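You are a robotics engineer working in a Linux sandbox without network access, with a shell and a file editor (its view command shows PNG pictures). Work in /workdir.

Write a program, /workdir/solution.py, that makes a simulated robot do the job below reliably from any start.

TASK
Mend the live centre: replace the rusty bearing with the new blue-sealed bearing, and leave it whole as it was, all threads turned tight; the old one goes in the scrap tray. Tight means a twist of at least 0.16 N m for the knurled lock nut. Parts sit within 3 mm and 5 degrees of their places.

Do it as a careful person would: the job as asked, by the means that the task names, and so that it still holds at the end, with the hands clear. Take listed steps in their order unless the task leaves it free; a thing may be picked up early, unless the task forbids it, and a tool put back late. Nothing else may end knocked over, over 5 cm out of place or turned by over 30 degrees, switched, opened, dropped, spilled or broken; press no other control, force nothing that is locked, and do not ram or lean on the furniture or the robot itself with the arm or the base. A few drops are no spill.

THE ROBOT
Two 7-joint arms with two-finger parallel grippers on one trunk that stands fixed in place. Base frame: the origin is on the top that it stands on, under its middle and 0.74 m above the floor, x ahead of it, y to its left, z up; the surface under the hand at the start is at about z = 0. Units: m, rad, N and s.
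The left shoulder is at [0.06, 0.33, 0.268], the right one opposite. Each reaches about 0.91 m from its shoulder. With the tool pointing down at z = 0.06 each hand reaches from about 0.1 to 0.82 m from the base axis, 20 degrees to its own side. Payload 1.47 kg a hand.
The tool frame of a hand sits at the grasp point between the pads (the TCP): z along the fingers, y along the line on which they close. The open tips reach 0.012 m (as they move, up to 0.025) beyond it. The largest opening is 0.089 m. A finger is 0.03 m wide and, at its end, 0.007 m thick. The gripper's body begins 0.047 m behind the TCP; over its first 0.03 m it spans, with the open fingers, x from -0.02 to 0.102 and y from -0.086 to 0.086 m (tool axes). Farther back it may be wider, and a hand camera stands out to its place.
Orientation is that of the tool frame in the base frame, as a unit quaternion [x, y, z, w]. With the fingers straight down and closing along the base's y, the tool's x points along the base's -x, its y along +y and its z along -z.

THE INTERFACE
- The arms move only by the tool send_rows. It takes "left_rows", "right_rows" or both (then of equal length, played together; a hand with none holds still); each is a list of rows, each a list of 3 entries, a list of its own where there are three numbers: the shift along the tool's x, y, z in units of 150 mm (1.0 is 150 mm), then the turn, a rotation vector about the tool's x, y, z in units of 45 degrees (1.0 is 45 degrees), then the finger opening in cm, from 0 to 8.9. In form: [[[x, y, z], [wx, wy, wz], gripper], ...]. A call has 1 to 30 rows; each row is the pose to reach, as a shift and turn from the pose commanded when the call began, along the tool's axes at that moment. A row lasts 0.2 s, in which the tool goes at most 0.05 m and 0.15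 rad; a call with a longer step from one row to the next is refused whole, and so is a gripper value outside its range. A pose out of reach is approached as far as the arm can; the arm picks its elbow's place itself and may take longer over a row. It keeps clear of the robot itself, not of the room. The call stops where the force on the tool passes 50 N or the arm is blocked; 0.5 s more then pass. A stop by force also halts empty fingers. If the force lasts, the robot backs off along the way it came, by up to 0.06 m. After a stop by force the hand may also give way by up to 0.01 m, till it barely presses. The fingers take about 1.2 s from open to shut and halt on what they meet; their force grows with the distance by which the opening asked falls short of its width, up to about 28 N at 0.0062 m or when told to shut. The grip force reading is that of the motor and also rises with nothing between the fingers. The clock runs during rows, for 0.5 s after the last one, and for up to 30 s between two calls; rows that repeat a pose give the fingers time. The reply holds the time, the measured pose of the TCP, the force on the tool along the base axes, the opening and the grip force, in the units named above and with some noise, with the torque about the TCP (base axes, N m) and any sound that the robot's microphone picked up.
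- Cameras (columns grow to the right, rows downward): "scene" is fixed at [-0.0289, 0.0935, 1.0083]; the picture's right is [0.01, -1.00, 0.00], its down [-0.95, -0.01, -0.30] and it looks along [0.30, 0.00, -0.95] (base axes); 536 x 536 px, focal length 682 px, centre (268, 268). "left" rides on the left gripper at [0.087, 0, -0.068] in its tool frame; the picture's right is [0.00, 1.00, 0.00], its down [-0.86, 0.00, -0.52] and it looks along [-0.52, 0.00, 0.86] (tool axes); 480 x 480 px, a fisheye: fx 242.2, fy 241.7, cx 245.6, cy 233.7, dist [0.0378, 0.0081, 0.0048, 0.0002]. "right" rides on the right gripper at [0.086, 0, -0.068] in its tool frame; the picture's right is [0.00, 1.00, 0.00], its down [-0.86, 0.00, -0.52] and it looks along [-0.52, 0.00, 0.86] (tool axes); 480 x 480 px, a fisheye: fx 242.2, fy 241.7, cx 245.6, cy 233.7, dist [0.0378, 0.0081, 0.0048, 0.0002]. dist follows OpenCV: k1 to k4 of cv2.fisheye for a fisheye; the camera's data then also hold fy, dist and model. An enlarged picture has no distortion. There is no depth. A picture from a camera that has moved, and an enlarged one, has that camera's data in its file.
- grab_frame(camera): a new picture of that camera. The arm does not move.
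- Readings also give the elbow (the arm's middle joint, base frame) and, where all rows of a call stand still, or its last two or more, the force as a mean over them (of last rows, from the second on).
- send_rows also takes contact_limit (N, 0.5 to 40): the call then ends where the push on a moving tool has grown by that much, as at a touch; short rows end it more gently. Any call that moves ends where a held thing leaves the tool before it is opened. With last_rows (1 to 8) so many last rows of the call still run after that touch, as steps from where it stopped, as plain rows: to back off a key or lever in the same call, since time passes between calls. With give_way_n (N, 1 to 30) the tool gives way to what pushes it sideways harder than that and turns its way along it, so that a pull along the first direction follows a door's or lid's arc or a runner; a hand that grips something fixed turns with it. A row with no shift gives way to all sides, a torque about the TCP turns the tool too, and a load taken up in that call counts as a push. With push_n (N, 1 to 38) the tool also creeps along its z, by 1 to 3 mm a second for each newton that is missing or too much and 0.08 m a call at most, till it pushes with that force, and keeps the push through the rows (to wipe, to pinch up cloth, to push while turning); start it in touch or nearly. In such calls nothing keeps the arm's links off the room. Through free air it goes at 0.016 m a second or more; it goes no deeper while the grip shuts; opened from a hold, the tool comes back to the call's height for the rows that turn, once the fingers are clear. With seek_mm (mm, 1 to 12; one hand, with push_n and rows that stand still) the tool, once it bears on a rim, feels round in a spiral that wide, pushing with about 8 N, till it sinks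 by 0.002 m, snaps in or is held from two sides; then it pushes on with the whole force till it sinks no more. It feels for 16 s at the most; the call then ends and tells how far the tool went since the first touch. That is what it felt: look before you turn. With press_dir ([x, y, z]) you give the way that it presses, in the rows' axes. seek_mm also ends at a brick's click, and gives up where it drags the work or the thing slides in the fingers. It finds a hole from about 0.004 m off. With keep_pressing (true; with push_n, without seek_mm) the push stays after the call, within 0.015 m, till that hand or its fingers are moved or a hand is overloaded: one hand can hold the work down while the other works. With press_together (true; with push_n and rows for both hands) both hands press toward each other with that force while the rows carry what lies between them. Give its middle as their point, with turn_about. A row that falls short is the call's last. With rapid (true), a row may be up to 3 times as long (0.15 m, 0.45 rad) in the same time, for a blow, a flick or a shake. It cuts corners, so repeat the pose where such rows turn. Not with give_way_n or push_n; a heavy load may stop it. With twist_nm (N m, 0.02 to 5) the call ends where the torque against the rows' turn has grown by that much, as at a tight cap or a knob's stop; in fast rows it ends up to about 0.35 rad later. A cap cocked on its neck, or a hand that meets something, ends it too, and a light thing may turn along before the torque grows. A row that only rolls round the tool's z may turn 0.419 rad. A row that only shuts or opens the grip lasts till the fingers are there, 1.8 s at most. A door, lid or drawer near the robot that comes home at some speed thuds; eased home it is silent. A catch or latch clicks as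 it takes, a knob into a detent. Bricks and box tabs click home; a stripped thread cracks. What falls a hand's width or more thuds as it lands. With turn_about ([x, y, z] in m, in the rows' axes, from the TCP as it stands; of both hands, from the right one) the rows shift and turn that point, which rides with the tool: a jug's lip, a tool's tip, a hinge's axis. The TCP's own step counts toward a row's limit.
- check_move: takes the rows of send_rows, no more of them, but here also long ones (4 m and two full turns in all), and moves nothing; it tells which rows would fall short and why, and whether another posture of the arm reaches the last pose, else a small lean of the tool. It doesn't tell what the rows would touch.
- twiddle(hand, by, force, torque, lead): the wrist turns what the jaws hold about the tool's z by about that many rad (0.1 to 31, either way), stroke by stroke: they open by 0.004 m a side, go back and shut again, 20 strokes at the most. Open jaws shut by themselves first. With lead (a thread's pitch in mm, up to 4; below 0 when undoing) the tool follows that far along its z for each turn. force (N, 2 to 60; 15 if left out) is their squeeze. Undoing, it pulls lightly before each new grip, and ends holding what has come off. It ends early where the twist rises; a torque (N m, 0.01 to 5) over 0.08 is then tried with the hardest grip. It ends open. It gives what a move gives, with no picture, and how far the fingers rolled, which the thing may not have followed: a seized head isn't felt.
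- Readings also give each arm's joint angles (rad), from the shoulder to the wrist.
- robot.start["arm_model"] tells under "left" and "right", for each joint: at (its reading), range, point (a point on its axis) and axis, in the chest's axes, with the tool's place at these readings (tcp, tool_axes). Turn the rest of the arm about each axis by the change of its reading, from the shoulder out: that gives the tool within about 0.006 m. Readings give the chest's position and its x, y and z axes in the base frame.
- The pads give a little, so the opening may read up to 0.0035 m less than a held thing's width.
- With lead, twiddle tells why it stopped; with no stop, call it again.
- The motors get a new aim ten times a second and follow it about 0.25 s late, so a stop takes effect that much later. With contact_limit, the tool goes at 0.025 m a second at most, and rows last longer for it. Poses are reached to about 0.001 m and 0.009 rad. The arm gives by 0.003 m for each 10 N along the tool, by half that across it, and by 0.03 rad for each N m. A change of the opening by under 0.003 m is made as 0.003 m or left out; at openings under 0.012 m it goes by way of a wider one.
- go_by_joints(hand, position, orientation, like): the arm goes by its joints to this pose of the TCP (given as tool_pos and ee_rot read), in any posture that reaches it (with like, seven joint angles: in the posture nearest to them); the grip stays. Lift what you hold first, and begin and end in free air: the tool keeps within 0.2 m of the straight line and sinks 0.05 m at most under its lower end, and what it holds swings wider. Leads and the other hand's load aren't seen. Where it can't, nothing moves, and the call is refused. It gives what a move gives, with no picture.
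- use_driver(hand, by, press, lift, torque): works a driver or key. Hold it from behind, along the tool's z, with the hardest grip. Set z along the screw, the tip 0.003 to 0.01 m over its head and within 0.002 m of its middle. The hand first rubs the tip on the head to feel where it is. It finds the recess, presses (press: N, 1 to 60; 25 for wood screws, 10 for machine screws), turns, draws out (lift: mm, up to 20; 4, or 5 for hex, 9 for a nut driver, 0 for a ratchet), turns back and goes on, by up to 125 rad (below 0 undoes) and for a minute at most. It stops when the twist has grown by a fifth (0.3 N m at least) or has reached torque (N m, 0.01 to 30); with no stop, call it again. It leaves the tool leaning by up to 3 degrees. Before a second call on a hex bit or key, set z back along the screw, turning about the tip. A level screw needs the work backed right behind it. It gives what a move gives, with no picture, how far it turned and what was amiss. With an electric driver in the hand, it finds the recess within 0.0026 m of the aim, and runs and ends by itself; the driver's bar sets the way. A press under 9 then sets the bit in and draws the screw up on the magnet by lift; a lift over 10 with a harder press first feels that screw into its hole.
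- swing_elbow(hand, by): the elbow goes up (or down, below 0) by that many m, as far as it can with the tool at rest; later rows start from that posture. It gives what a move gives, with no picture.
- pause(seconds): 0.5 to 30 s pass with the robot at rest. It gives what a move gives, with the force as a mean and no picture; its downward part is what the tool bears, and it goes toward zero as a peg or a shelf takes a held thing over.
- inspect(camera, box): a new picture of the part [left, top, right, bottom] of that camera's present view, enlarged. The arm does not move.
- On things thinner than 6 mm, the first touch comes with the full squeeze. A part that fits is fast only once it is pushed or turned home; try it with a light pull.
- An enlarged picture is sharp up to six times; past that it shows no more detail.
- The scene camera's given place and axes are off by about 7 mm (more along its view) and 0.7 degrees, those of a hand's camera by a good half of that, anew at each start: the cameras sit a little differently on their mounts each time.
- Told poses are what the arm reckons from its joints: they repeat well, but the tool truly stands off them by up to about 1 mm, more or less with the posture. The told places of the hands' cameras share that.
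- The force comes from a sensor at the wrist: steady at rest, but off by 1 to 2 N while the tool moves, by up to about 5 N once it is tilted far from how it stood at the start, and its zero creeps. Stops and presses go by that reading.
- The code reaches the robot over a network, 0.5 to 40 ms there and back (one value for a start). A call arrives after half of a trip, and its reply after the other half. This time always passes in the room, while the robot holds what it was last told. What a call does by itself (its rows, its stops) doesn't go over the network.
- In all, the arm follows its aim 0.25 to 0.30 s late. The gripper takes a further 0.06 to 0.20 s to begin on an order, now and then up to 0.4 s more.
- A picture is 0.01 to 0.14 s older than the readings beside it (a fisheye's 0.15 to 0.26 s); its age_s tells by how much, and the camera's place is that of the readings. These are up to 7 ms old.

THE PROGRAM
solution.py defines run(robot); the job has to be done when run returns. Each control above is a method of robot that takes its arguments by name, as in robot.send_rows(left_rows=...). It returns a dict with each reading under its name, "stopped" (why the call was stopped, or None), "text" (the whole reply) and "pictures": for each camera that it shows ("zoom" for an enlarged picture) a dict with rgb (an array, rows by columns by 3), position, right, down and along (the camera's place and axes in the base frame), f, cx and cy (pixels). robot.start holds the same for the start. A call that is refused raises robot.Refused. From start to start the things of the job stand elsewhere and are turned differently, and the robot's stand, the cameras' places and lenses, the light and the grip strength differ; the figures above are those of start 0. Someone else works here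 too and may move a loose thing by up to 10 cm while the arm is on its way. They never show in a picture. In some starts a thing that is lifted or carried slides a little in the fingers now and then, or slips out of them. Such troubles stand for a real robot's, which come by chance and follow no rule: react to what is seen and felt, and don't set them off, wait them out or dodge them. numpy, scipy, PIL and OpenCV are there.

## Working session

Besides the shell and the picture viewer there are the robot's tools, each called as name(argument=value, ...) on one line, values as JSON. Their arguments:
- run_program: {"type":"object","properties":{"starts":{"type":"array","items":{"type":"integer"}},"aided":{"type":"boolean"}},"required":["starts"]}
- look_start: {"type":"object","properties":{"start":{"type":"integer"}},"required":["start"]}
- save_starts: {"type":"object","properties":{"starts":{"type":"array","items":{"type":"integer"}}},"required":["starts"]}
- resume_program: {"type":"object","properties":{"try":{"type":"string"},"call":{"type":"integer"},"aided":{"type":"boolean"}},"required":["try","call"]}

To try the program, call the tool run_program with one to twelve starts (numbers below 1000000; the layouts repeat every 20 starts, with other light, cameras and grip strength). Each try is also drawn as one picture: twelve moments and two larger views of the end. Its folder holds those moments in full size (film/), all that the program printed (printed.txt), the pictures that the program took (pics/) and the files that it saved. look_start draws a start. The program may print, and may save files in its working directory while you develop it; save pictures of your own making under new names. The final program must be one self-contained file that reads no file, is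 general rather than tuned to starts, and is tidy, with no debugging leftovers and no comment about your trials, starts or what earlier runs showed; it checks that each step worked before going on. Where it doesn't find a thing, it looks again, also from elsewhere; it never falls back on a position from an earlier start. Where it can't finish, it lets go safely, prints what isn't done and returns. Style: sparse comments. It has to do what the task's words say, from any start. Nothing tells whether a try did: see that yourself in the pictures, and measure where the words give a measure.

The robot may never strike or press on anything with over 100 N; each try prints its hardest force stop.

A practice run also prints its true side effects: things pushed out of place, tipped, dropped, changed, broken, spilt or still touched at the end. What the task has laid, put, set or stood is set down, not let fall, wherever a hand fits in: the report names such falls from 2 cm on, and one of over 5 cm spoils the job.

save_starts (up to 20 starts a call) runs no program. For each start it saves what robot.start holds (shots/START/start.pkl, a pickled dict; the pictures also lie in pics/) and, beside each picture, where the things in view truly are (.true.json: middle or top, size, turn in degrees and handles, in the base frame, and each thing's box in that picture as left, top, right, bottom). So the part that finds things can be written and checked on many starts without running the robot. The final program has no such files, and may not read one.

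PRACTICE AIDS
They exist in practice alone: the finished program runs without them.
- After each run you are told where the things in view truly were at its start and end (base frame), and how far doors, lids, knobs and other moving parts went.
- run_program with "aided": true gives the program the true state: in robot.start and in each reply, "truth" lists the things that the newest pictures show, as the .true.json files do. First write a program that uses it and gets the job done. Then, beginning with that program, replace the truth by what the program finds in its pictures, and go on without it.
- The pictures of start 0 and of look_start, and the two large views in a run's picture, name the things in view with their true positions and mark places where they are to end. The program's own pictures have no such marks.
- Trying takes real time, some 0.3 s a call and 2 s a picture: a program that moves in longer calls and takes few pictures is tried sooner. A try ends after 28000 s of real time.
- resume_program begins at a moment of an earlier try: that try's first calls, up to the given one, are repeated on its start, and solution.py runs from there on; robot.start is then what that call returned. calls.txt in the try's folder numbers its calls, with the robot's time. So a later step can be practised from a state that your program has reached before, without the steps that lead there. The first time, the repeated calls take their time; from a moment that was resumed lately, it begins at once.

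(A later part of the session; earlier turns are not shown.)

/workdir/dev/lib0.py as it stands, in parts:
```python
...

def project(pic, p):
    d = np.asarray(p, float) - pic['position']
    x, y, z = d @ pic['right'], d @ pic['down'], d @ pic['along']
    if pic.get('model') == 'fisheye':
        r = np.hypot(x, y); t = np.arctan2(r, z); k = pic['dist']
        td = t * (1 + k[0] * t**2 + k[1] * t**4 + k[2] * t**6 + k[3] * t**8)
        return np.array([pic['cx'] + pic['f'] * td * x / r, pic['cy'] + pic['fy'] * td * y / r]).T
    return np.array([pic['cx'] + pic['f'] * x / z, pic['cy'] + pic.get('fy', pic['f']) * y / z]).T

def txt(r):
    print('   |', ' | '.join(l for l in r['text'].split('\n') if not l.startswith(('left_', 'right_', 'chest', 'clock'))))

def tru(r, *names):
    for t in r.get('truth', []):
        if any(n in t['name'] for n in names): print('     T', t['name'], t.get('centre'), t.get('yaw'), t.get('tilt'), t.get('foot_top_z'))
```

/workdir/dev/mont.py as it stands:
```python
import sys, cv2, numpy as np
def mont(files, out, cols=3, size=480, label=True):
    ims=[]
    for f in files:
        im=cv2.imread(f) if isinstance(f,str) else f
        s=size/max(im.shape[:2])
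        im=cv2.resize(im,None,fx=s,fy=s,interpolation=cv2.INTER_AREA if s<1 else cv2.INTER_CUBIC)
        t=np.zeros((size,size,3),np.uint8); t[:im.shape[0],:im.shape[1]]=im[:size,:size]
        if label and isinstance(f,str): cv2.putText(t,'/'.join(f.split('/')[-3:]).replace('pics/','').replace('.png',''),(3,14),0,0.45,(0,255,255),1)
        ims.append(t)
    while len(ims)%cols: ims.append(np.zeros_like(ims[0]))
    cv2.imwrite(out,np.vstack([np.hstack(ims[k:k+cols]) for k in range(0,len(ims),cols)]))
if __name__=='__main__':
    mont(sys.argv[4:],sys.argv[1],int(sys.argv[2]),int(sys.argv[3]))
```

View /workdir/pics/a.png

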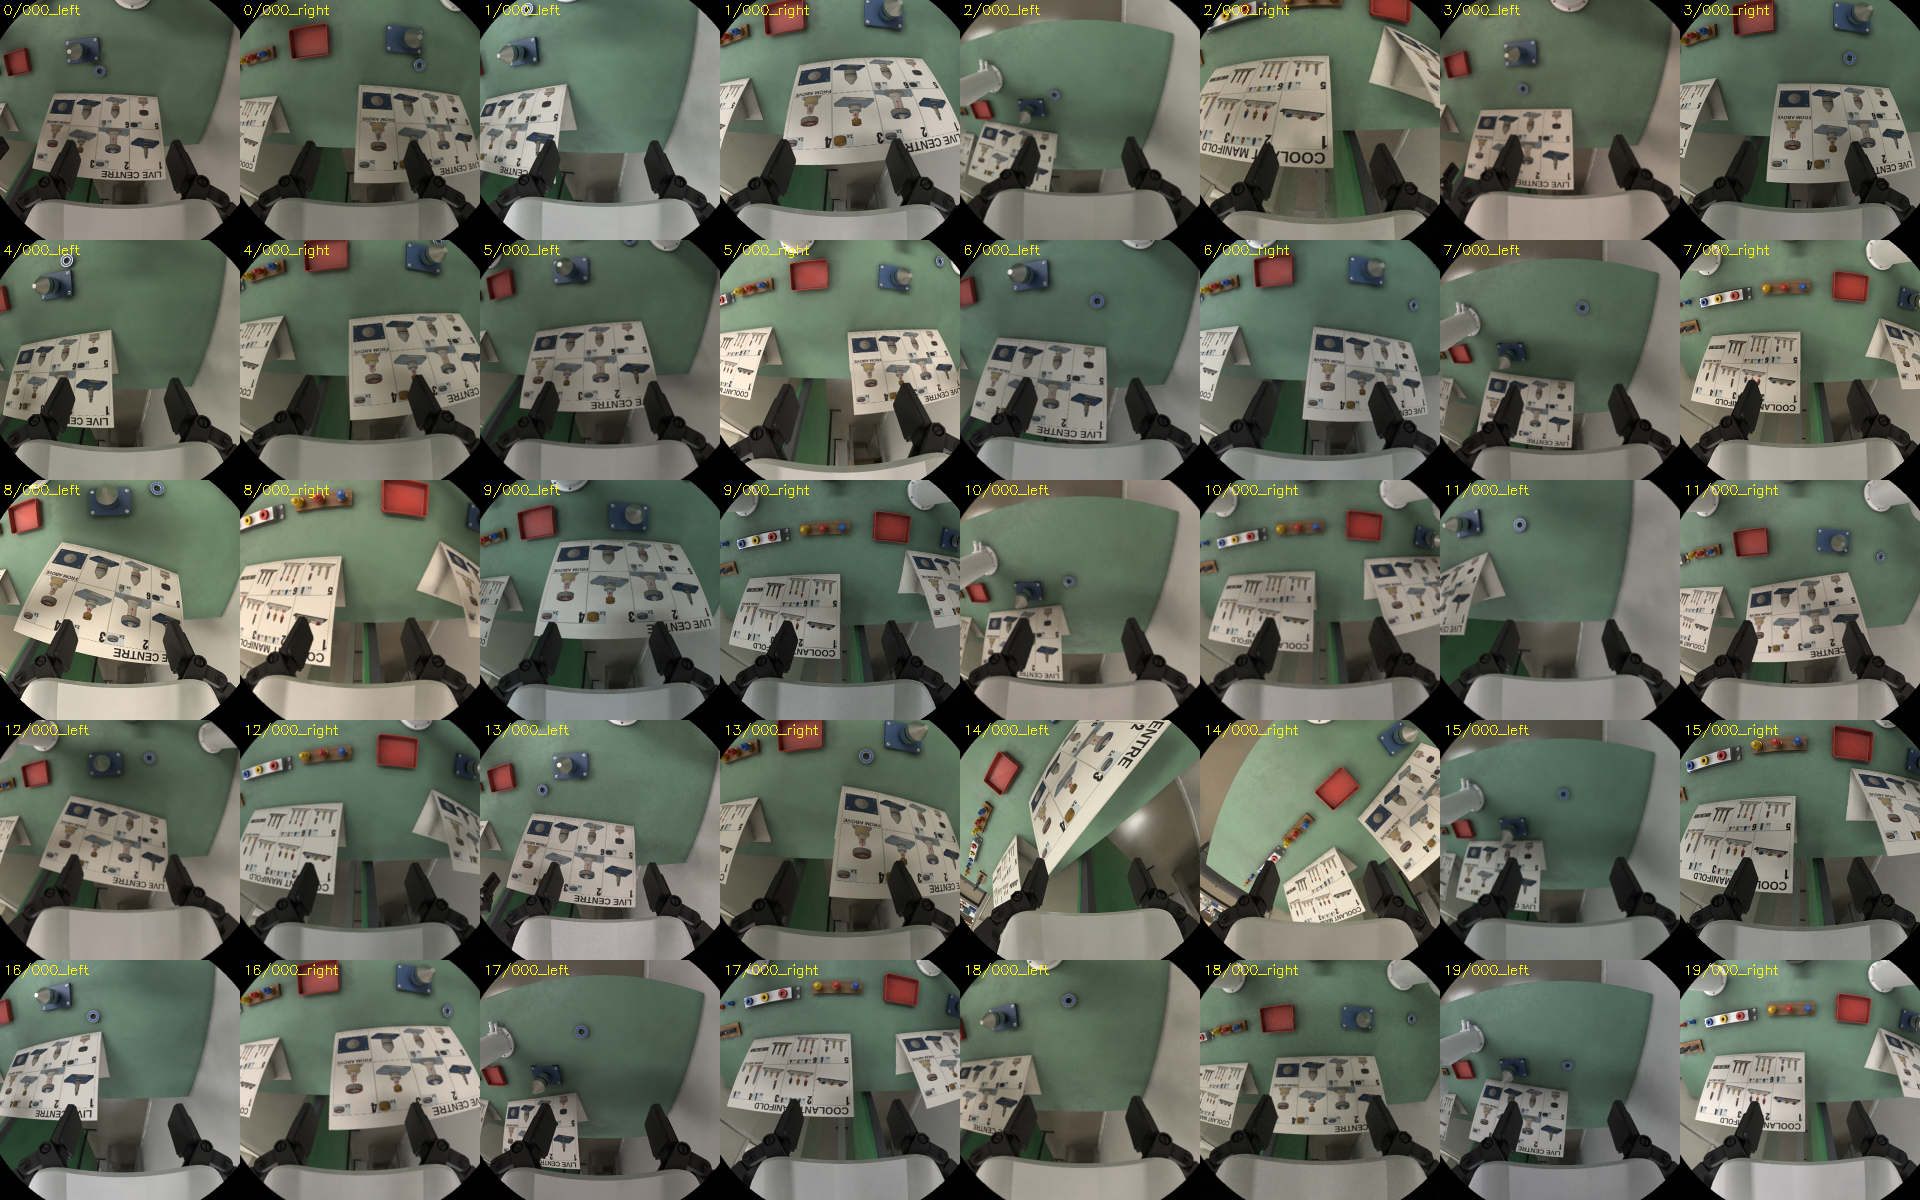

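```bash
cd /workdir; cat > dev/kin1.py <<'EOF'
import numpy as np, pickle
np.set_printoptions(precision=2, suppress=True, linewidth=160)
UPPER=np.array([0.0525,0,0.293]); FORE=np.array([-0.0775,0,0.3425]); WRIST=np.array([-0.076,0,0.2468])
def rz(t):
    t=np.asarray(t,float); c,s,o=np.cos(t),np.sin(t),np.zeros_like(t)
    return np.stack([c,-s,o,s,c,o,o,o,o+1],-1).reshape(t.shape+(3,3))
def ry(t):
    t=np.asarray(t,float); c,s,o=np.cos(t),np.sin(t),np.zeros_like(t)
    return np.stack([c,o,s,o,o+1,o,-s,o,c],-1).reshape(t.shape+(3,3))
def unit(v): return v/np.linalg.norm(v,axis=-1,keepdims=True)
def wrap(a): return (a+np.pi)%(2*np.pi)-np.pi
def fk(q,S,sg):
    U=rz(sg*q[...,0])@ry(q[...,1])@rz(sg*q[...,2]); F=U@ry(q[...,3]); G=F@rz(sg*q[...,4])@ry(q[...,5])
    E=S+U@UPPER; W=E+F@FORE; p=W+G@WRIST
    return U,F,G,E,W,p,G@rz(sg*q[...,6]+np.pi)
def ik(p,R,S,sg,n=72):
    q7=np.linspace(-np.pi,np.pi,n,endpoint=False)
    G=R@rz(-np.pi-sg*q7); d=p-G@WRIST-S; D=np.linalg.norm(d,axis=1)
    a,b=np.linalg.norm(UPPER),np.linalg.norm(FORE)
    c=(D*D-a*a-b*b)/(2*a*b); ok=abs(c)<1
    q7,G,d,c=q7[ok],G[ok],unit(d[ok]),c[ok]
    q4=np.arccos(c)+np.arctan2(UPPER[0],UPPER[2])-np.arctan2(FORE[0],FORE[2])
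    w=unit(UPPER+ry(q4)@FORE); f=ry(q4)[:,:,2]
    ey=np.array([0,1.,0]); v=np.cross(ey,w)
    fw,fv=(f*w).sum(1),(f*v).sum(1)
    a6=G[:,:,1]; ad=(a6*d).sum(1); e1=a6-ad[:,None]*d; n1=np.linalg.norm(e1,axis=1); e1/=n1[:,None]; e2=np.cross(d,e1)
    cp=-fw*ad/(fv*n1); out=[]
    for s in (1,-1):
        m=cp[:,None]*e1+s*np.sqrt(np.clip(1-cp*cp,0,1))[:,None]*e2
        U=np.stack([d,m,np.cross(d,m)],2)@np.stack([w,v,np.cross(w,v)],1)
        H=(U@ry(q4)).transpose(0,2,1)@G
        q5=np.arctan2(-H[:,0,1],H[:,1,1]); q6=np.arctan2(-H[:,2,0],H[:,2,2])
        for t in (1,-1):
            q2=t*np.arccos(np.clip(U[:,2,2],-1,1)); q1=np.arctan2(t*U[:,1,2],t*U[:,0,2]); q3=np.arctan2(t*U[:,2,1],-t*U[:,2,0])
            out.append(np.stack([sg*q1,q2,sg*q3,q4,sg*q5,q6,q7],1)[abs(cp)<1])
    return np.concatenate(out)
def down(yaw): return rz(yaw)@np.diag([-1.,1,-1])
if __name__=='__main__':
    S=np.array([0.06,0.33,0.268]); sg=-1
    print(fk(np.array([1.991, 0.014, -1.002, 2.642, 0.035, 0.494, -2.185]),S,sg)[3:])
    for r,z in [(0.15,0.027),(0.19,0.027),(0.234,0.06),(0.3,0.027)]:
        p=S+[r,0,0]; p[2]=z
        Q=ik(p,down(0),S,sg,36)
        U,F,G,E,W,pp,R=fk(Q,S,sg)
        print('r',r,'err',abs(pp-p).max(),abs(R-down(0)).max())
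        ok=(abs(Q[:,1])<2.0)&(Q[:,3]<3.159)&(Q[:,5]>-1.65)&(Q[:,5]<3.1)&(abs(Q[:,2])<np.pi/2+0.6)&(Q[:,6]<=0)&(E[:,2]>0.3)
        for q,e,w in zip(Q[ok],E[ok],W[ok]): print(q,e-[.06,.33,0],w-[.06,.33,0])
EOF
python3 dev/kin1.py
```

```text
(array([0.09, 0.28, 0.56]), array([0.22, 0.09, 0.3 ]), array([0.26, 0.03, 0.05]), array([[-1.,  0., -0.],
       [ 0.,  1., -0.],
       [ 0., -0., -1.]]))
r 0.15 err 4.996003610813204e-16 1.9455956078961244e-15
[ 1.45  0.87 -1.83  3.04 -1.9  -0.9  -1.57] [ 0.08 -0.21  0.47] [0.15 0.08 0.27]
[ 1.54  0.62 -1.92  3.   -2.08 -0.68 -1.4 ] [ 0.05 -0.15  0.52] [0.16 0.07 0.27]
[ 1.62  0.47 -1.98  2.97 -2.24 -0.56 -1.22] [ 0.04 -0.12  0.54] [0.18 0.07 0.27]
[ 1.7   0.37 -2.02  2.94 -2.38 -0.49 -1.05] [ 0.04 -0.09  0.55] [0.19 0.07 0.27]
[ 1.78  0.29 -2.06  2.91 -2.51 -0.45 -0.87] [ 0.03 -0.07  0.56] [0.2  0.06 0.27]
[ 1.88  0.23 -2.11  2.89 -2.64 -0.42 -0.7 ] [ 0.03 -0.05  0.56] [0.21 0.05 0.27]
[-1.69 -0.87  1.32  3.04 -1.9  -0.9  -1.57] [ 0.08 -0.21  0.47] [0.15 0.08 0.27]
[-1.6  -0.62  1.22  3.   -2.08 -0.68 -1.4 ] [ 0.05 -0.15  0.52] [0.16 0.07 0.27]
[-1.52 -0.47  1.17  2.97 -2.24 -0.56 -1.22] [ 0.04 -0.12  0.54] [0.18 0.07 0.27]
[-1.44 -0.37  1.12  2.94 -2.38 -0.49 -1.05] [ 0.04 -0.09  0.55] [0.19 0.07 0.27]
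[-1.36 -0.29  1.08  2.91 -2.51 -0.45 -0.87] [ 0.03 -0.07  0.56] [0.2  0.06 0.27]
[-1.26 -0.23  1.03  2.89 -2.64 -0.42 -0.7 ] [ 0.03 -0.05  0.56] [0.21 0.05 0.27]
[-1.12 -0.17  0.95  2.87 -2.77 -0.4  -0.52] [ 0.03 -0.04  0.56] [0.22 0.04 0.27]
[-0.91 -0.13  0.8   2.86 -2.89 -0.38 -0.35] [ 0.03 -0.02  0.56] [0.22 0.03 0.27]
[-0.56 -0.09  0.5   2.85 -3.02 -0.38 -0.17] [ 0.03 -0.01  0.56] [0.22 0.01 0.27]
[ 0.   -0.08 -0.    2.85  3.14 -0.37  0.  ] [0.03 0.   0.56] [0.23 0.   0.27]
r 0.19 err 6.661338147750939e-16 3.0278329071678904e-15
[ 1.33  1.15 -1.65  2.92 -1.75 -1.18 -1.57] [ 0.11 -0.25  0.39] [0.19 0.08 0.27]
[ 1.38  0.71 -1.71  2.88 -1.98 -0.79 -1.4 ] [ 0.09 -0.17  0.49] [0.2  0.07 0.27]
[ 1.4   0.52 -1.71  2.84 -2.15 -0.63 -1.22] [ 0.07 -0.13  0.53] [0.22 0.07 0.27]
[ 1.41  0.39 -1.69  2.81 -2.31 -0.54 -1.05] [ 0.07 -0.1   0.54] [0.23 0.07 0.27]
[ 1.41  0.3  -1.65  2.78 -2.46 -0.48 -0.87] [ 0.06 -0.07  0.55] [0.24 0.06 0.27]
[ 1.39  0.23 -1.59  2.76 -2.6  -0.45 -0.7 ] [ 0.06 -0.05  0.55] [0.25 0.05 0.27]
[ 1.35  0.16 -1.51  2.74 -2.74 -0.42 -0.52] [ 0.06 -0.04  0.56] [0.26 0.04 0.27]
[ 1.27  0.11 -1.37  2.72 -2.87 -0.41 -0.35] [ 0.06 -0.02  0.56] [0.26 0.03 0.27]
[ 1.02  0.06 -1.07  2.71 -3.01 -0.4  -0.17] [ 0.06 -0.01  0.56] [0.26 0.01 0.27]
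[-0.    0.03  0.    2.71  3.14 -0.4   0.  ] [0.06 0.   0.56] [0.27 0.   0.27]
[-1.81 -1.15  1.49  2.92 -1.75 -1.18 -1.57] [ 0.11 -0.25  0.39] [0.19 0.08 0.27]
[-1.77 -0.71  1.43  2.88 -1.98 -0.79 -1.4 ] [ 0.09 -0.17  0.49] [0.2  0.07 0.27]
[-1.74 -0.52  1.43  2.84 -2.15 -0.63 -1.22] [ 0.07 -0.13  0.53] [0.22 0.07 0.27]
[-1.73 -0.39  1.45  2.81 -2.31 -0.54 -1.05] [ 0.07 -0.1   0.54] [0.23 0.07 0.27]
[-1.73 -0.3   1.49  2.78 -2.46 -0.48 -0.87] [ 0.06 -0.07  0.55] [0.24 0.06 0.27]
[-1.75 -0.23  1.55  2.76 -2.6  -0.45 -0.7 ] [ 0.06 -0.05  0.55] [0.25 0.05 0.27]
[-1.79 -0.16  1.64  2.74 -2.74 -0.42 -0.52] [ 0.06 -0.04  0.56] [0.26 0.04 0.27]
[-1.88 -0.11  1.77  2.72 -2.87 -0.41 -0.35] [ 0.06 -0.02  0.56] [0.26 0.03 0.27]
[-2.12 -0.06  2.07  2.71 -3.01 -0.4  -0.17] [ 0.06 -0.01  0.56] [0.26 0.01 0.27]
[-2.44  0.88  1.95  3.14 -1.19  0.88 -2.44] [-0.13  0.17  0.47] [0.13 0.05 0.27]
[ 0.7  -0.88 -1.19  3.14 -1.19  0.88 -2.44] [-0.13  0.17  0.47] [0.13 0.05 0.27]
r 0.234 err 6.38378239159465e-16 2.364675661917993e-15
[ 1.31  1.11 -1.72  2.73 -1.9  -1.21 -1.4 ] [ 0.12 -0.24  0.41] [0.25 0.07 0.31]
[ 1.35  0.78 -1.7   2.69 -2.09 -0.93 -1.22] [ 0.09 -0.18  0.48] [0.26 0.07 0.31]
[ 1.37  0.58 -1.68  2.65 -2.25 -0.78 -1.05] [ 0.08 -0.14  0.52] [0.27 0.07 0.31]
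[ 1.38  0.44 -1.64  2.62 -2.41 -0.69 -0.87] [ 0.07 -0.11  0.53] [0.28 0.06 0.31]
[ 1.37  0.33 -1.58  2.6  -2.56 -0.63 -0.7 ] [ 0.07 -0.08  0.55] [0.29 0.05 0.31]
[ 1.34  0.24 -1.5   2.58 -2.71 -0.59 -0.52] [ 0.07 -0.06  0.55] [0.3  0.04 0.31]
[ 1.26  0.16 -1.37  2.56 -2.85 -0.57 -0.35] [ 0.07 -0.04  0.56] [0.31 0.03 0.31]
[ 1.03  0.09 -1.08  2.55 -3.   -0.55 -0.17] [ 0.07 -0.02  0.56] [0.31 0.01 0.31]
[-0.    0.04  0.    2.55  3.14 -0.55  0.  ] [0.07 0.   0.56] [0.31 0.   0.31]
[-1.84 -1.11  1.42  2.73 -1.9  -1.21 -1.4 ] [ 0.12 -0.24  0.41] [0.25 0.07 0.31]
[-1.79 -0.78  1.44  2.69 -2.09 -0.93 -1.22] [ 0.09 -0.18  0.48] [0.26 0.07 0.31]
[-1.77 -0.58  1.46  2.65 -2.25 -0.78 -1.05] [ 0.08 -0.14  0.52] [0.27 0.07 0.31]
[-1.76 -0.44  1.5   2.62 -2.41 -0.69 -0.87] [ 0.07 -0.11  0.53] [0.28 0.06 0.31]
[-1.77 -0.33  1.56  2.6  -2.56 -0.63 -0.7 ] [ 0.07 -0.08  0.55] [0.29 0.05 0.31]
[-1.8  -0.24  1.64  2.58 -2.71 -0.59 -0.52] [ 0.07 -0.06  0.55] [0.3  0.04 0.31]
[-1.88 -0.16  1.77  2.56 -2.85 -0.57 -0.35] [ 0.07 -0.04  0.56] [0.31 0.03 0.31]
[-2.12 -0.09  2.06  2.55 -3.   -0.55 -0.17] [ 0.07 -0.02  0.56] [0.31 0.01 0.31]
[-2.27  0.88  2.01  2.98 -1.02  0.95 -2.44] [-0.1   0.19  0.47] [0.18 0.05 0.31]
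[-2.07  1.33  1.81  2.94 -1.29  1.38 -2.27] [-0.09  0.27  0.35] [0.19 0.06 0.31]
[ 0.   -0.5  -0.    3.06 -0.    0.58 -3.14] [-0.1   0.    0.55] [0.16 0.   0.31]
[ 0.22 -0.52 -0.3   3.06 -0.27  0.6  -2.97] [-0.1   0.04  0.55] [0.16 0.01 0.31]
[ 0.44 -0.57 -0.6   3.04 -0.53  0.65 -2.79] [-0.1   0.08  0.54] [0.16 0.03 0.31]
[ 0.67 -0.67 -0.89  3.01 -0.78  0.75 -2.62] [-0.1   0.13  0.52] [0.17 0.04 0.31]
[ 0.88 -0.88 -1.13  2.98 -1.02  0.95 -2.44] [-0.1   0.19  0.47] [0.18 0.05 0.31]
[ 1.07 -1.33 -1.33  2.94 -1.29  1.38 -2.27] [-0.09  0.27  0.35] [0.19 0.06 0.31]
r 0.3 err 7.251144129583054e-16 2.37939194864917e-15
[ 1.09  0.91 -1.42  2.47 -1.92 -0.98 -1.22] [ 0.16 -0.19  0.44] [0.33 0.07 0.27]
[ 1.    0.67 -1.28  2.43 -2.14 -0.78 -1.05] [ 0.15 -0.13  0.49] [0.34 0.07 0.27]
[ 0.89  0.53 -1.12  2.4  -2.32 -0.67 -0.87] [ 0.14 -0.1   0.51] [0.35 0.06 0.27]
[ 0.75  0.44 -0.94  2.37 -2.49 -0.61 -0.7 ] [ 0.14 -0.07  0.52] [0.36 0.05 0.27]
[ 0.6   0.38 -0.74  2.35 -2.66 -0.57 -0.52] [ 0.14 -0.05  0.53] [0.37 0.04 0.27]
[ 0.42  0.34 -0.51  2.33 -2.82 -0.54 -0.35] [ 0.14 -0.03  0.53] [0.37 0.03 0.27]
[ 0.21  0.31 -0.26  2.32 -2.98 -0.53 -0.17] [ 0.14 -0.02  0.53] [0.37 0.01 0.27]
[-0.    0.3   0.    2.31  3.14 -0.52  0.  ] [0.14 0.   0.53] [0.38 0.   0.27]
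[-2.05 -0.91  1.72  2.47 -1.92 -0.98 -1.22] [ 0.16 -0.19  0.44] [0.33 0.07 0.27]
[-2.14 -0.67  1.86  2.43 -2.14 -0.78 -1.05] [ 0.15 -0.13  0.49] [0.34 0.07 0.27]
[-2.25 -0.53  2.02  2.4  -2.32 -0.67 -0.87] [ 0.14 -0.1   0.51] [0.35 0.06 0.27]
[-2.02  0.21  1.91  2.83 -0.49  0.42 -2.79] [0.03 0.06 0.56] [0.23 0.03 0.27]
[-1.88  0.33  1.72  2.81 -0.74  0.5  -2.62] [0.02 0.1  0.55] [0.23 0.04 0.27]
[-1.81  0.52  1.61  2.78 -0.99  0.64 -2.44] [0.02 0.15 0.52] [0.24 0.05 0.27]
[-1.78  0.91  1.58  2.74 -1.27  0.97 -2.27] [0.   0.24 0.45] [0.25 0.06 0.27]
[ 0.   -0.09 -0.    2.85 -0.    0.37 -3.14] [0.03 0.   0.56] [0.22 0.   0.27]
[ 0.79 -0.12 -0.85  2.85 -0.25  0.38 -2.97] [0.03 0.03 0.56] [0.23 0.01 0.27]
[ 1.12 -0.21 -1.23  2.83 -0.49  0.42 -2.79] [0.03 0.06 0.56] [0.23 0.03 0.27]
[ 1.27 -0.33 -1.43  2.81 -0.74  0.5  -2.62] [0.02 0.1  0.55] [0.23 0.04 0.27]
[ 1.33 -0.52 -1.53  2.78 -0.99  0.64 -2.44] [0.02 0.15 0.52] [0.24 0.05 0.27]
[ 1.37 -0.91 -1.57  2.74 -1.27  0.97 -2.27] [0.   0.24 0.45] [0.25 0.06 0.27]
```

```bash
cd /workdir; cat > dev/trunk.py <<'EOF'
import pickle, cv2, numpy as np, sys
sys.path.insert(0,'dev')
from lib0 import project
from mont import mont
ims=[]
for i in (17,14,15,16,5,11):
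    p=pickle.load(open(f'shots/{i}/start.pkl','rb'))['pictures']['scene']
    im=cv2.resize(p['rgb'][...,::-1],None,fx=1.2,fy=1.2)
    def line(a,b,c):
        u=project(p,np.linspace(a,b,30))*1.2
        cv2.polylines(im,[u.astype(np.int32)],False,c,1)
    for z in (0.0,0.05,0.1,0.15):
        line([-0.1,0,z],[0.1,0,z],(0,255,255)); 
    line([0,0,0],[0,0,0.6],(0,0,255)); line([0,0,0.1],[-0.15,0,0.6],(255,0,0));line([0.1,0,0],[0.1,0,0.15],(0,0,255))
    for y in (0.33,-0.33): line([0.06,y,0],[0.06,y,0.268],(0,0,255)); line([0.06,y-0.05,0.1],[0.06,y+0.05,0.1],(0,0,255)); line([0.01,y,0.1],[0.11,y,0.1],(0,0,255))
    ims.append(im)
mont(ims,'pics/a.png',3,643)
EOF
python3 dev/trunk.py
```

```text
(no output)
```

View /workdir/pics/a.png

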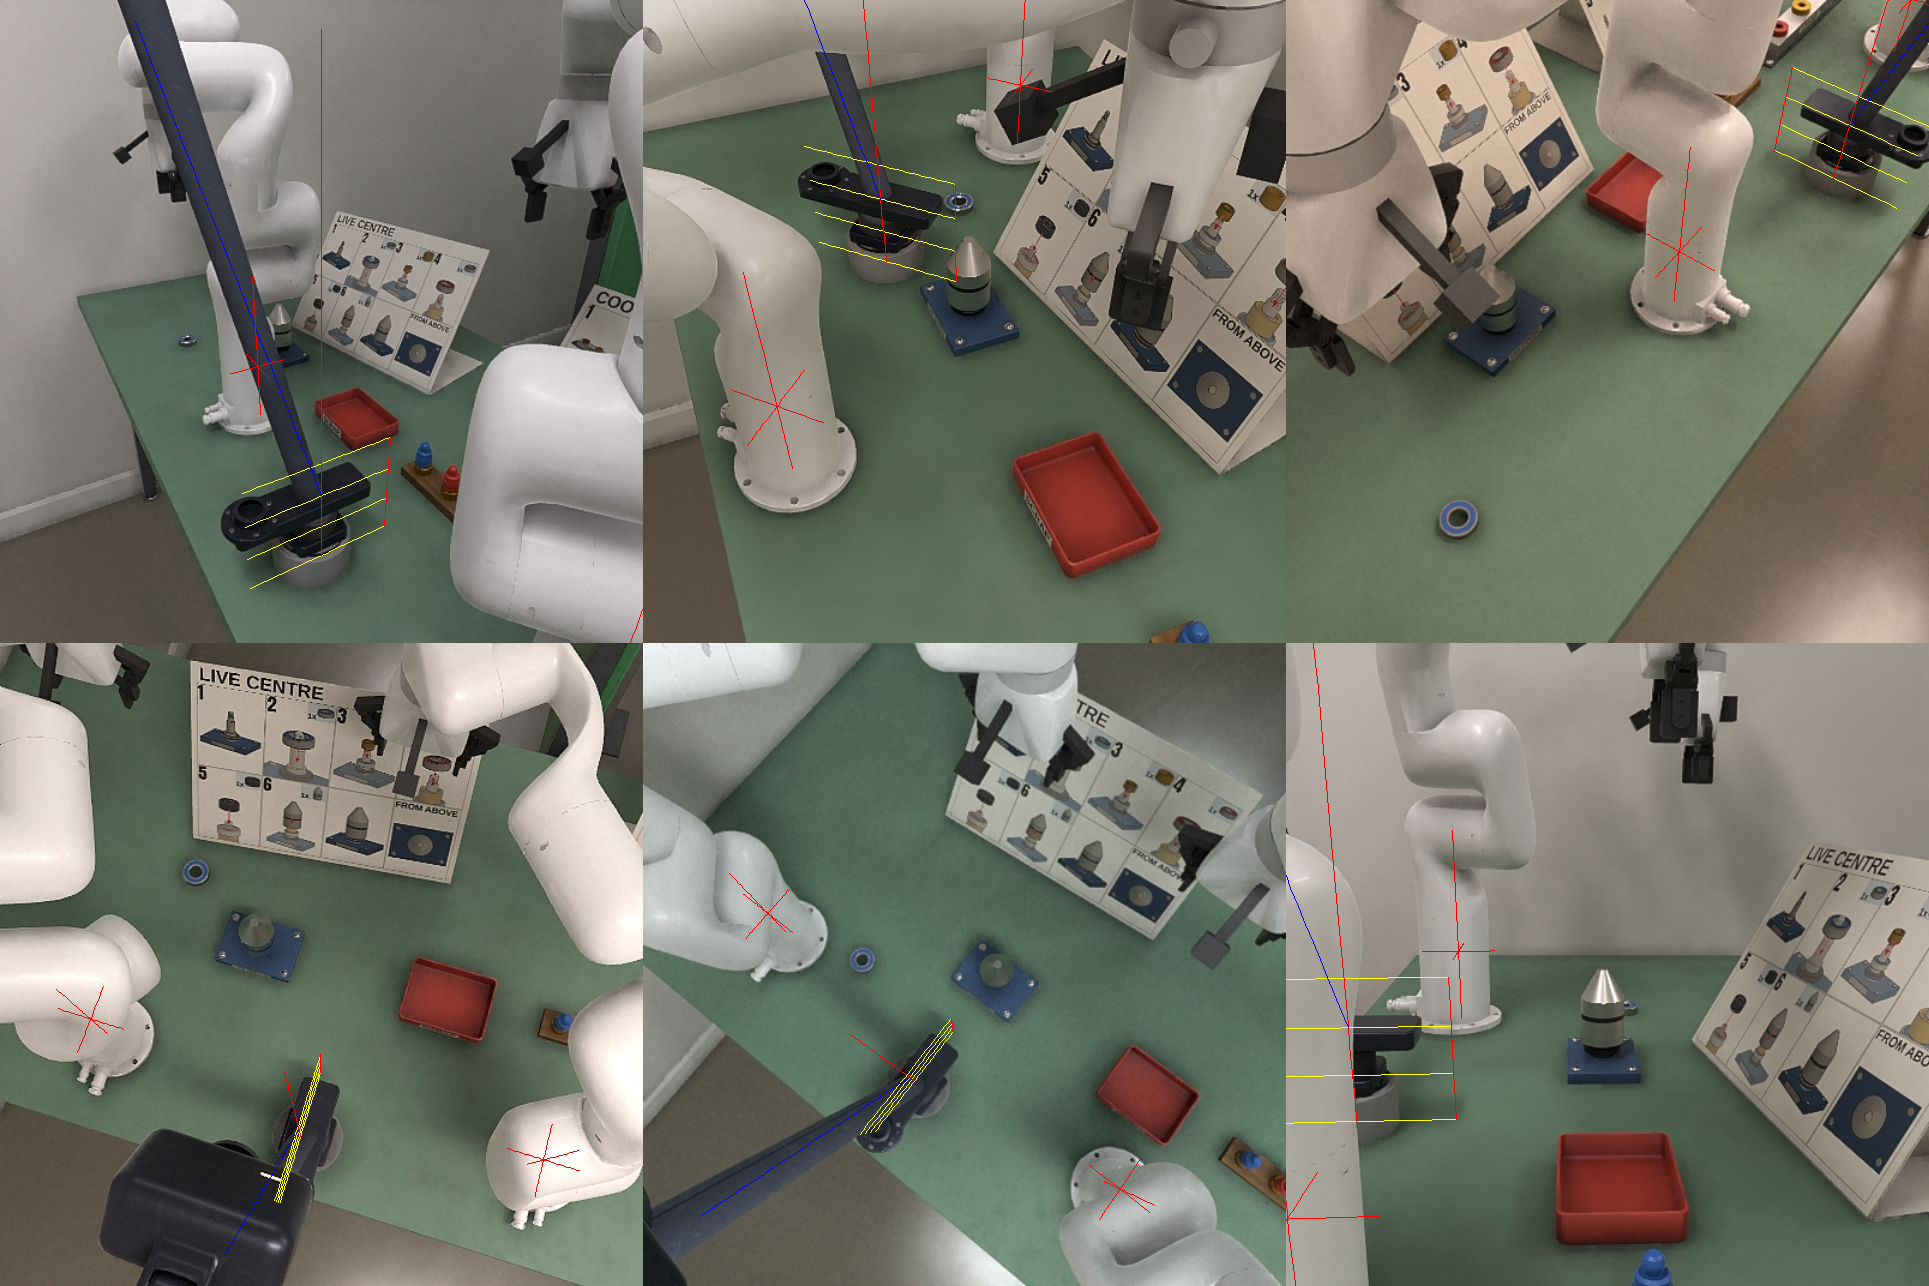

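```bash
cd /workdir; cat > dev/trunk2.py <<'EOF'
import pickle, cv2, numpy as np, sys
sys.path.insert(0,'dev')
from lib0 import project
from mont import mont
ims=[]
for i,h,half in ((11,'right',90),(14,'right',200),(10,'left',170),(17,'left',70),(17,'right',110),(15,'left',200)):
    s=pickle.load(open(f'shots/{i}/start.pkl','rb')); p=s['pictures']['scene']
    t=np.array(s[h+'_tool_pos']); c=project(p,t+[0,0,0.07]); k=600/(2*half)
    M=np.array([[k,0,300-k*c[0]],[0,k,300-k*c[1]]])
    im=cv2.warpAffine(p['rgb'][...,::-1],M,(600,600),flags=cv2.INTER_CUBIC)
    def line(a,b,c):
        u=project(p,np.linspace(a,b,30)+t)@M[:,:2].T+M[:,2]
        cv2.polylines(im,[u.astype(np.int32)],False,c,1)
    line([0,0,0],[0,0,0.2],(0,0,255))
    for z in (0,0.05,0.1,0.15): line([-0.1,0,z],[0.05,0,z],(0,255,255)); line([0,-0.05,z],[0,0.05,z],(255,255,0))
    ims.append(im)
mont(ims,'pics/a.png',3,600)
EOF
python3 dev/trunk2.py
```

```text
(no output)
```

View /workdir/pics/a.png

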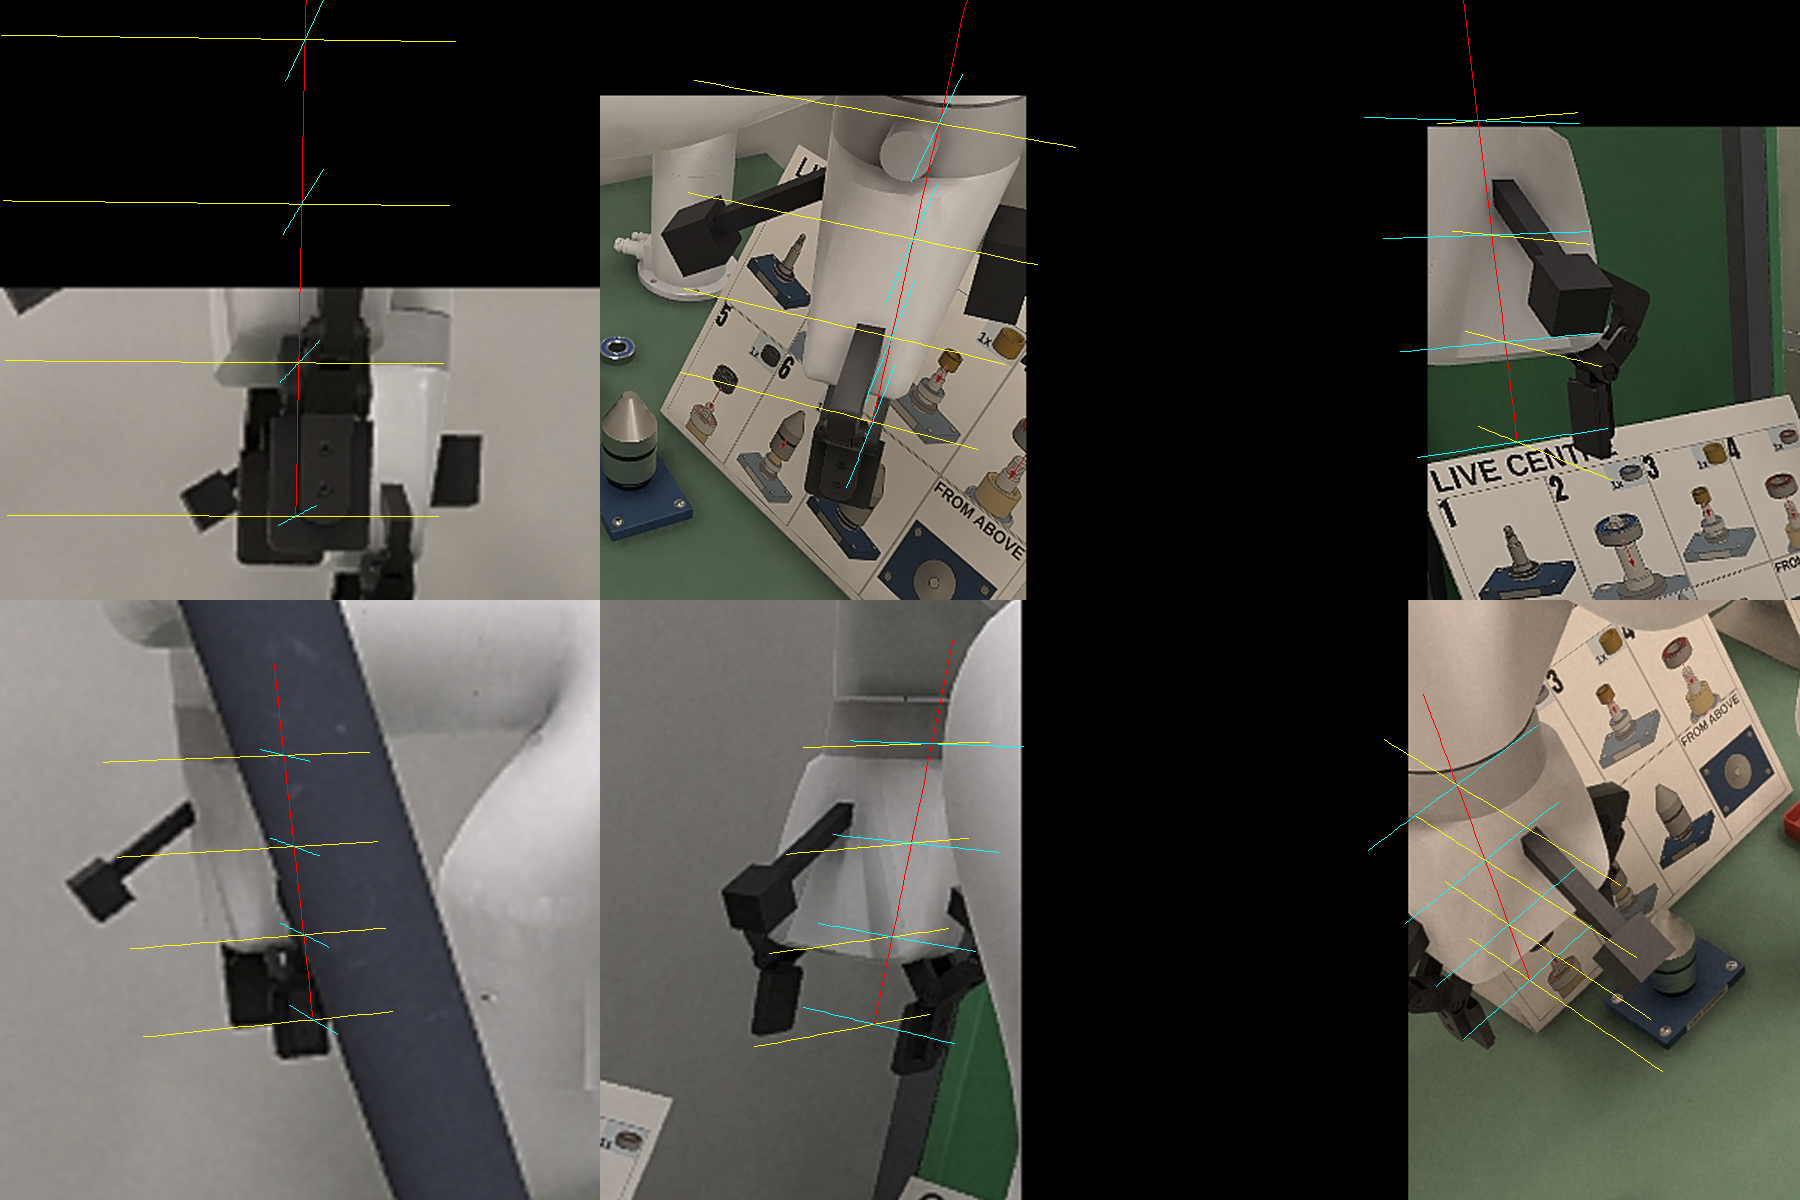

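```bash
cd /workdir; sed '/^if __name__/,$d' dev/kin1.py > solution.py; python3 - <<'EOF'
src=open('/workdir/dev/lib0.py').read()
i=src.index('def project'); open('/workdir/solution.py','a').write('\n'+src[i:])
EOF
cat >> solution.py <<'EOF'
from scipy.spatial.transform import Rotation as Rot
import time
LO=np.array([-3.054,-2.02,-3.054,-0.05,-3.054,-1.658,-3.054]); HI=np.array([3.054,2.05,3.054,3.159,3.054,3.1,3.054])
class Budget:
    def __init__(s, robot, n, secs): s.robot, s.n, s.end, s.r = robot, n, time.time() + secs, dict(robot.start)
    def __call__(s, name, **kw):
        s.n -= 1
        if s.n < 0 or time.time() > s.end: raise SystemExit('budget')
        r = getattr(s.robot, name)(**kw)
        s.r.update(r)
        return r
class Arm:
    def __init__(s, call, name):
        s.call, s.name = call, name
        s.S = np.array([0.06, 0.33 if name == 'left' else -0.33, 0.268]); s.sg = -1 if name == 'left' else 1
        s.p, s.R = s.pos, s.rot; s.grip = 8.9
    def get(s, k): return np.array(s.call.r[s.name + '_' + k])
    pos = property(lambda s: s.get('tool_pos'))
    rot = property(lambda s: Rot.from_quat(s.get('ee_rot')).as_matrix())
    q = property(lambda s: s.get('joint angles'))
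    def show(s, tag):
        r = s.call.r
        print(tag, 't=%.1f' % r['clock'], r[s.name + '_tool_pos'], 'err', (s.pos - s.p) * 1000, np.degrees(Rot.from_matrix(s.rot @ s.R.T).as_rotvec()), 'q', s.q, 'F', s.get('wrist_force'), 'T', s.get('ft_torque'), 'w', r[s.name + '_grip_width'], r[s.name + '_grasp_force'], r['stopped'])
    def joints(s, p, R, flip=False):
        Q = ik(np.array(p), R, s.S, s.sg, 144)
        U, F, G, E, W, _, _ = fk(Q, s.S, s.sg)
        m = np.minimum(Q - LO, HI - Q)
        cost = 100 * (m.min(1) < 0.04) + 5 * (np.clip(0.3 - m, 0, None) ** 2).sum(1) * 3 + 3 * U[:, 2, 1] ** 2 + 5 * (E[:, 2] < 0.4) + 0.05 * abs(Q - s.q).sum(1) + 10 * ((Q[:, 5] < 0) != flip)
        q = Q[np.argmin(cost)]
        path = fk(np.linspace(s.q, q, 20), s.S, s.sg)[5]
        print('  like', q, 'cost %.2f' % cost.min(), 'low', path[:, 2].min().round(3), 'dev', np.linalg.norm(path - np.linspace(path[0], path[-1], 20), axis=1).max().round(3))
        t0 = time.time()
        try:
            r = s.call('go_by_joints', hand=s.name, position=[float(v) for v in p], orientation=Rot.from_matrix(R).as_quat().tolist(), like=q.tolist())
            s.p, s.R = np.array(p), R; txt(r)
        except s.call.robot.Refused as e: print('REFUSED', e)
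        s.show('joints real %.1f' % (time.time() - t0))
    def rows(s, poses, **kw):
        rows = [[(s.R.T @ (p - s.p) / 0.15).tolist(), (Rot.from_matrix(s.R.T @ R).as_rotvec() / (np.pi / 4)).tolist(), g] for p, R, g in poses]
        r = s.call('send_rows', **{s.name + '_rows': rows}, **kw)
        p, R, s.grip = poses[-1]
        if r['stopped'] or np.linalg.norm(s.pos - p) > 0.004: s.p, s.R = s.pos, s.rot; txt(r)
        else: s.p, s.R = np.array(p), R
        return r
    def move(s, p, step=0.04, **kw):
        n = min(30, int(np.linalg.norm(p - s.p) / step) + 1)
        return s.rows([(v, s.R, s.grip) for v in np.linspace(s.p, p, n + 1)[1:]], **kw)
    def jaws(s, g): return s.rows([(s.p, s.R, g)])
    def shot(s, p, half):
        pic = s.call('grab_frame', camera=s.name)['pictures'][s.name]
        u, v = project(pic, p); k = half / np.linalg.norm(p - pic['position']) * 242
        s.call('inspect', camera=s.name, box=[int(max(0, u - k)), int(max(0, v - k)), int(min(479, u + k)), int(min(479, v + k))])

def run(robot):
    call = Budget(robot, 110, 600)
    T = {t['name']: t for t in robot.start['truth']}
    c = np.array(T['cone head']['centre']); c[2] = 0
    up = np.array([0, 0, 1.])
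    arms = sorted([Arm(call, 'left'), Arm(call, 'right')], key=lambda a: np.linalg.norm(a.S - c))
    a, b = arms
    b.joints([0.36, b.S[1], 0.5], down(0))
    flip = np.linalg.norm((a.S - c)[:2]) < 0.245
    y0 = 0.5 if not flip else -0.3
    a.joints(c + 0.34 * up, down(y0), flip)
    a.shot(c, 0.09)
    for dy in (-1.2, 1.2, 0):
        a.joints(c + 0.17 * up, down(y0 + dy), flip)
        a.shot(c + 0.03 * up, 0.09)
    a.move(c + 0.083 * up, contact_limit=6); a.show('at cone')
    a.jaws(0); a.show('shut')
    a.move(c + 0.16 * up, step=0.01); a.show('lifted')
    a.shot(a.p + 0.01 * up * -1, 0.06)
    s = c + ([-0.04, 0.16, 0] if flip else [0.03, 0.16, 0])
    a.joints(s + 0.16 * up, down(y0), flip)
    a.move(s + 0.056 * up); a.move(s + 0.045 * up, step=0.001, contact_limit=3); a.show('set')
    a.jaws(8.9); a.move(s + 0.14 * up); a.shot(s + 0.05 * up, 0.06)
    a.joints(c + 0.14 * up, down(y0), flip)
    a.jaws(4.2)
    a.shot(c + 0.04 * up, 0.08)
    a.move(c + 0.104 * up); a.show('at nut')
    a.jaws(0); a.show('shut')
    r = a.rows([(a.p, down(y0 + 0.02 * k), 0) for k in range(1, 6)]); a.show('twist')
    r = a.rows([(a.p, down(y0 + 0.1 + 0.1 * k), 0) for k in range(1, 6)]); a.show('twist')
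    for k in range(4):
        y = y0 + 0.6 if k == 0 else y0 + 1.25
        n = int(np.ceil((y - y0 + 1.25) / 0.418))
        a.rows([(a.p, a.R, 4.2)] + [(a.p, down(v), 4.2) for v in np.linspace(y, y0 - 1.25, n + 1)[1:]]); a.show(' back')
        p = c + (0.104 + 0.0007 * k) * up
        a.rows([(p, a.R, 4.2), (p, a.R, 0)] + [(p, down(v), 0) for v in np.linspace(y0 - 1.25, y0 + 1.25, 7)[1:]] + [(p + 0.003 * up, down(y0 + 1.25), 0)] * 3); a.show(' turn')
        tru(call.r, 'nut')
    a.jaws(4.2)
    tru(call('grab_frame', camera=a.name), 'nut')
    for p in ([0.21, 0.21, 0.03], [0.21, -0.39, 0.03]):
        if np.linalg.norm((a.S - p)[:2]) < 0.3:
            a.move(c + 0.17 * up)
            if not flip: a.joints(c + 0.34 * up, down(y0), False); a.joints(np.array([p[0], p[1], 0.34]), down(1.57 * -a.sg), True)
            a.joints(np.array([p[0], p[1], 0.16]), down(1.57 * -a.sg), True)
            a.shot(np.array(p), 0.1)
            r = call('check_move', **{a.name + '_rows': [[[0, 0, 0.125 / 0.15], [0, 0, 0], 4]]}); print(r['text'], r.keys())
            a.move(np.array([p[0], p[1], 0.04])); a.show('tray')
EOF
python3 -c "import ast;ast.parse(open('solution.py').read())"
```

```text
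(no output)
```

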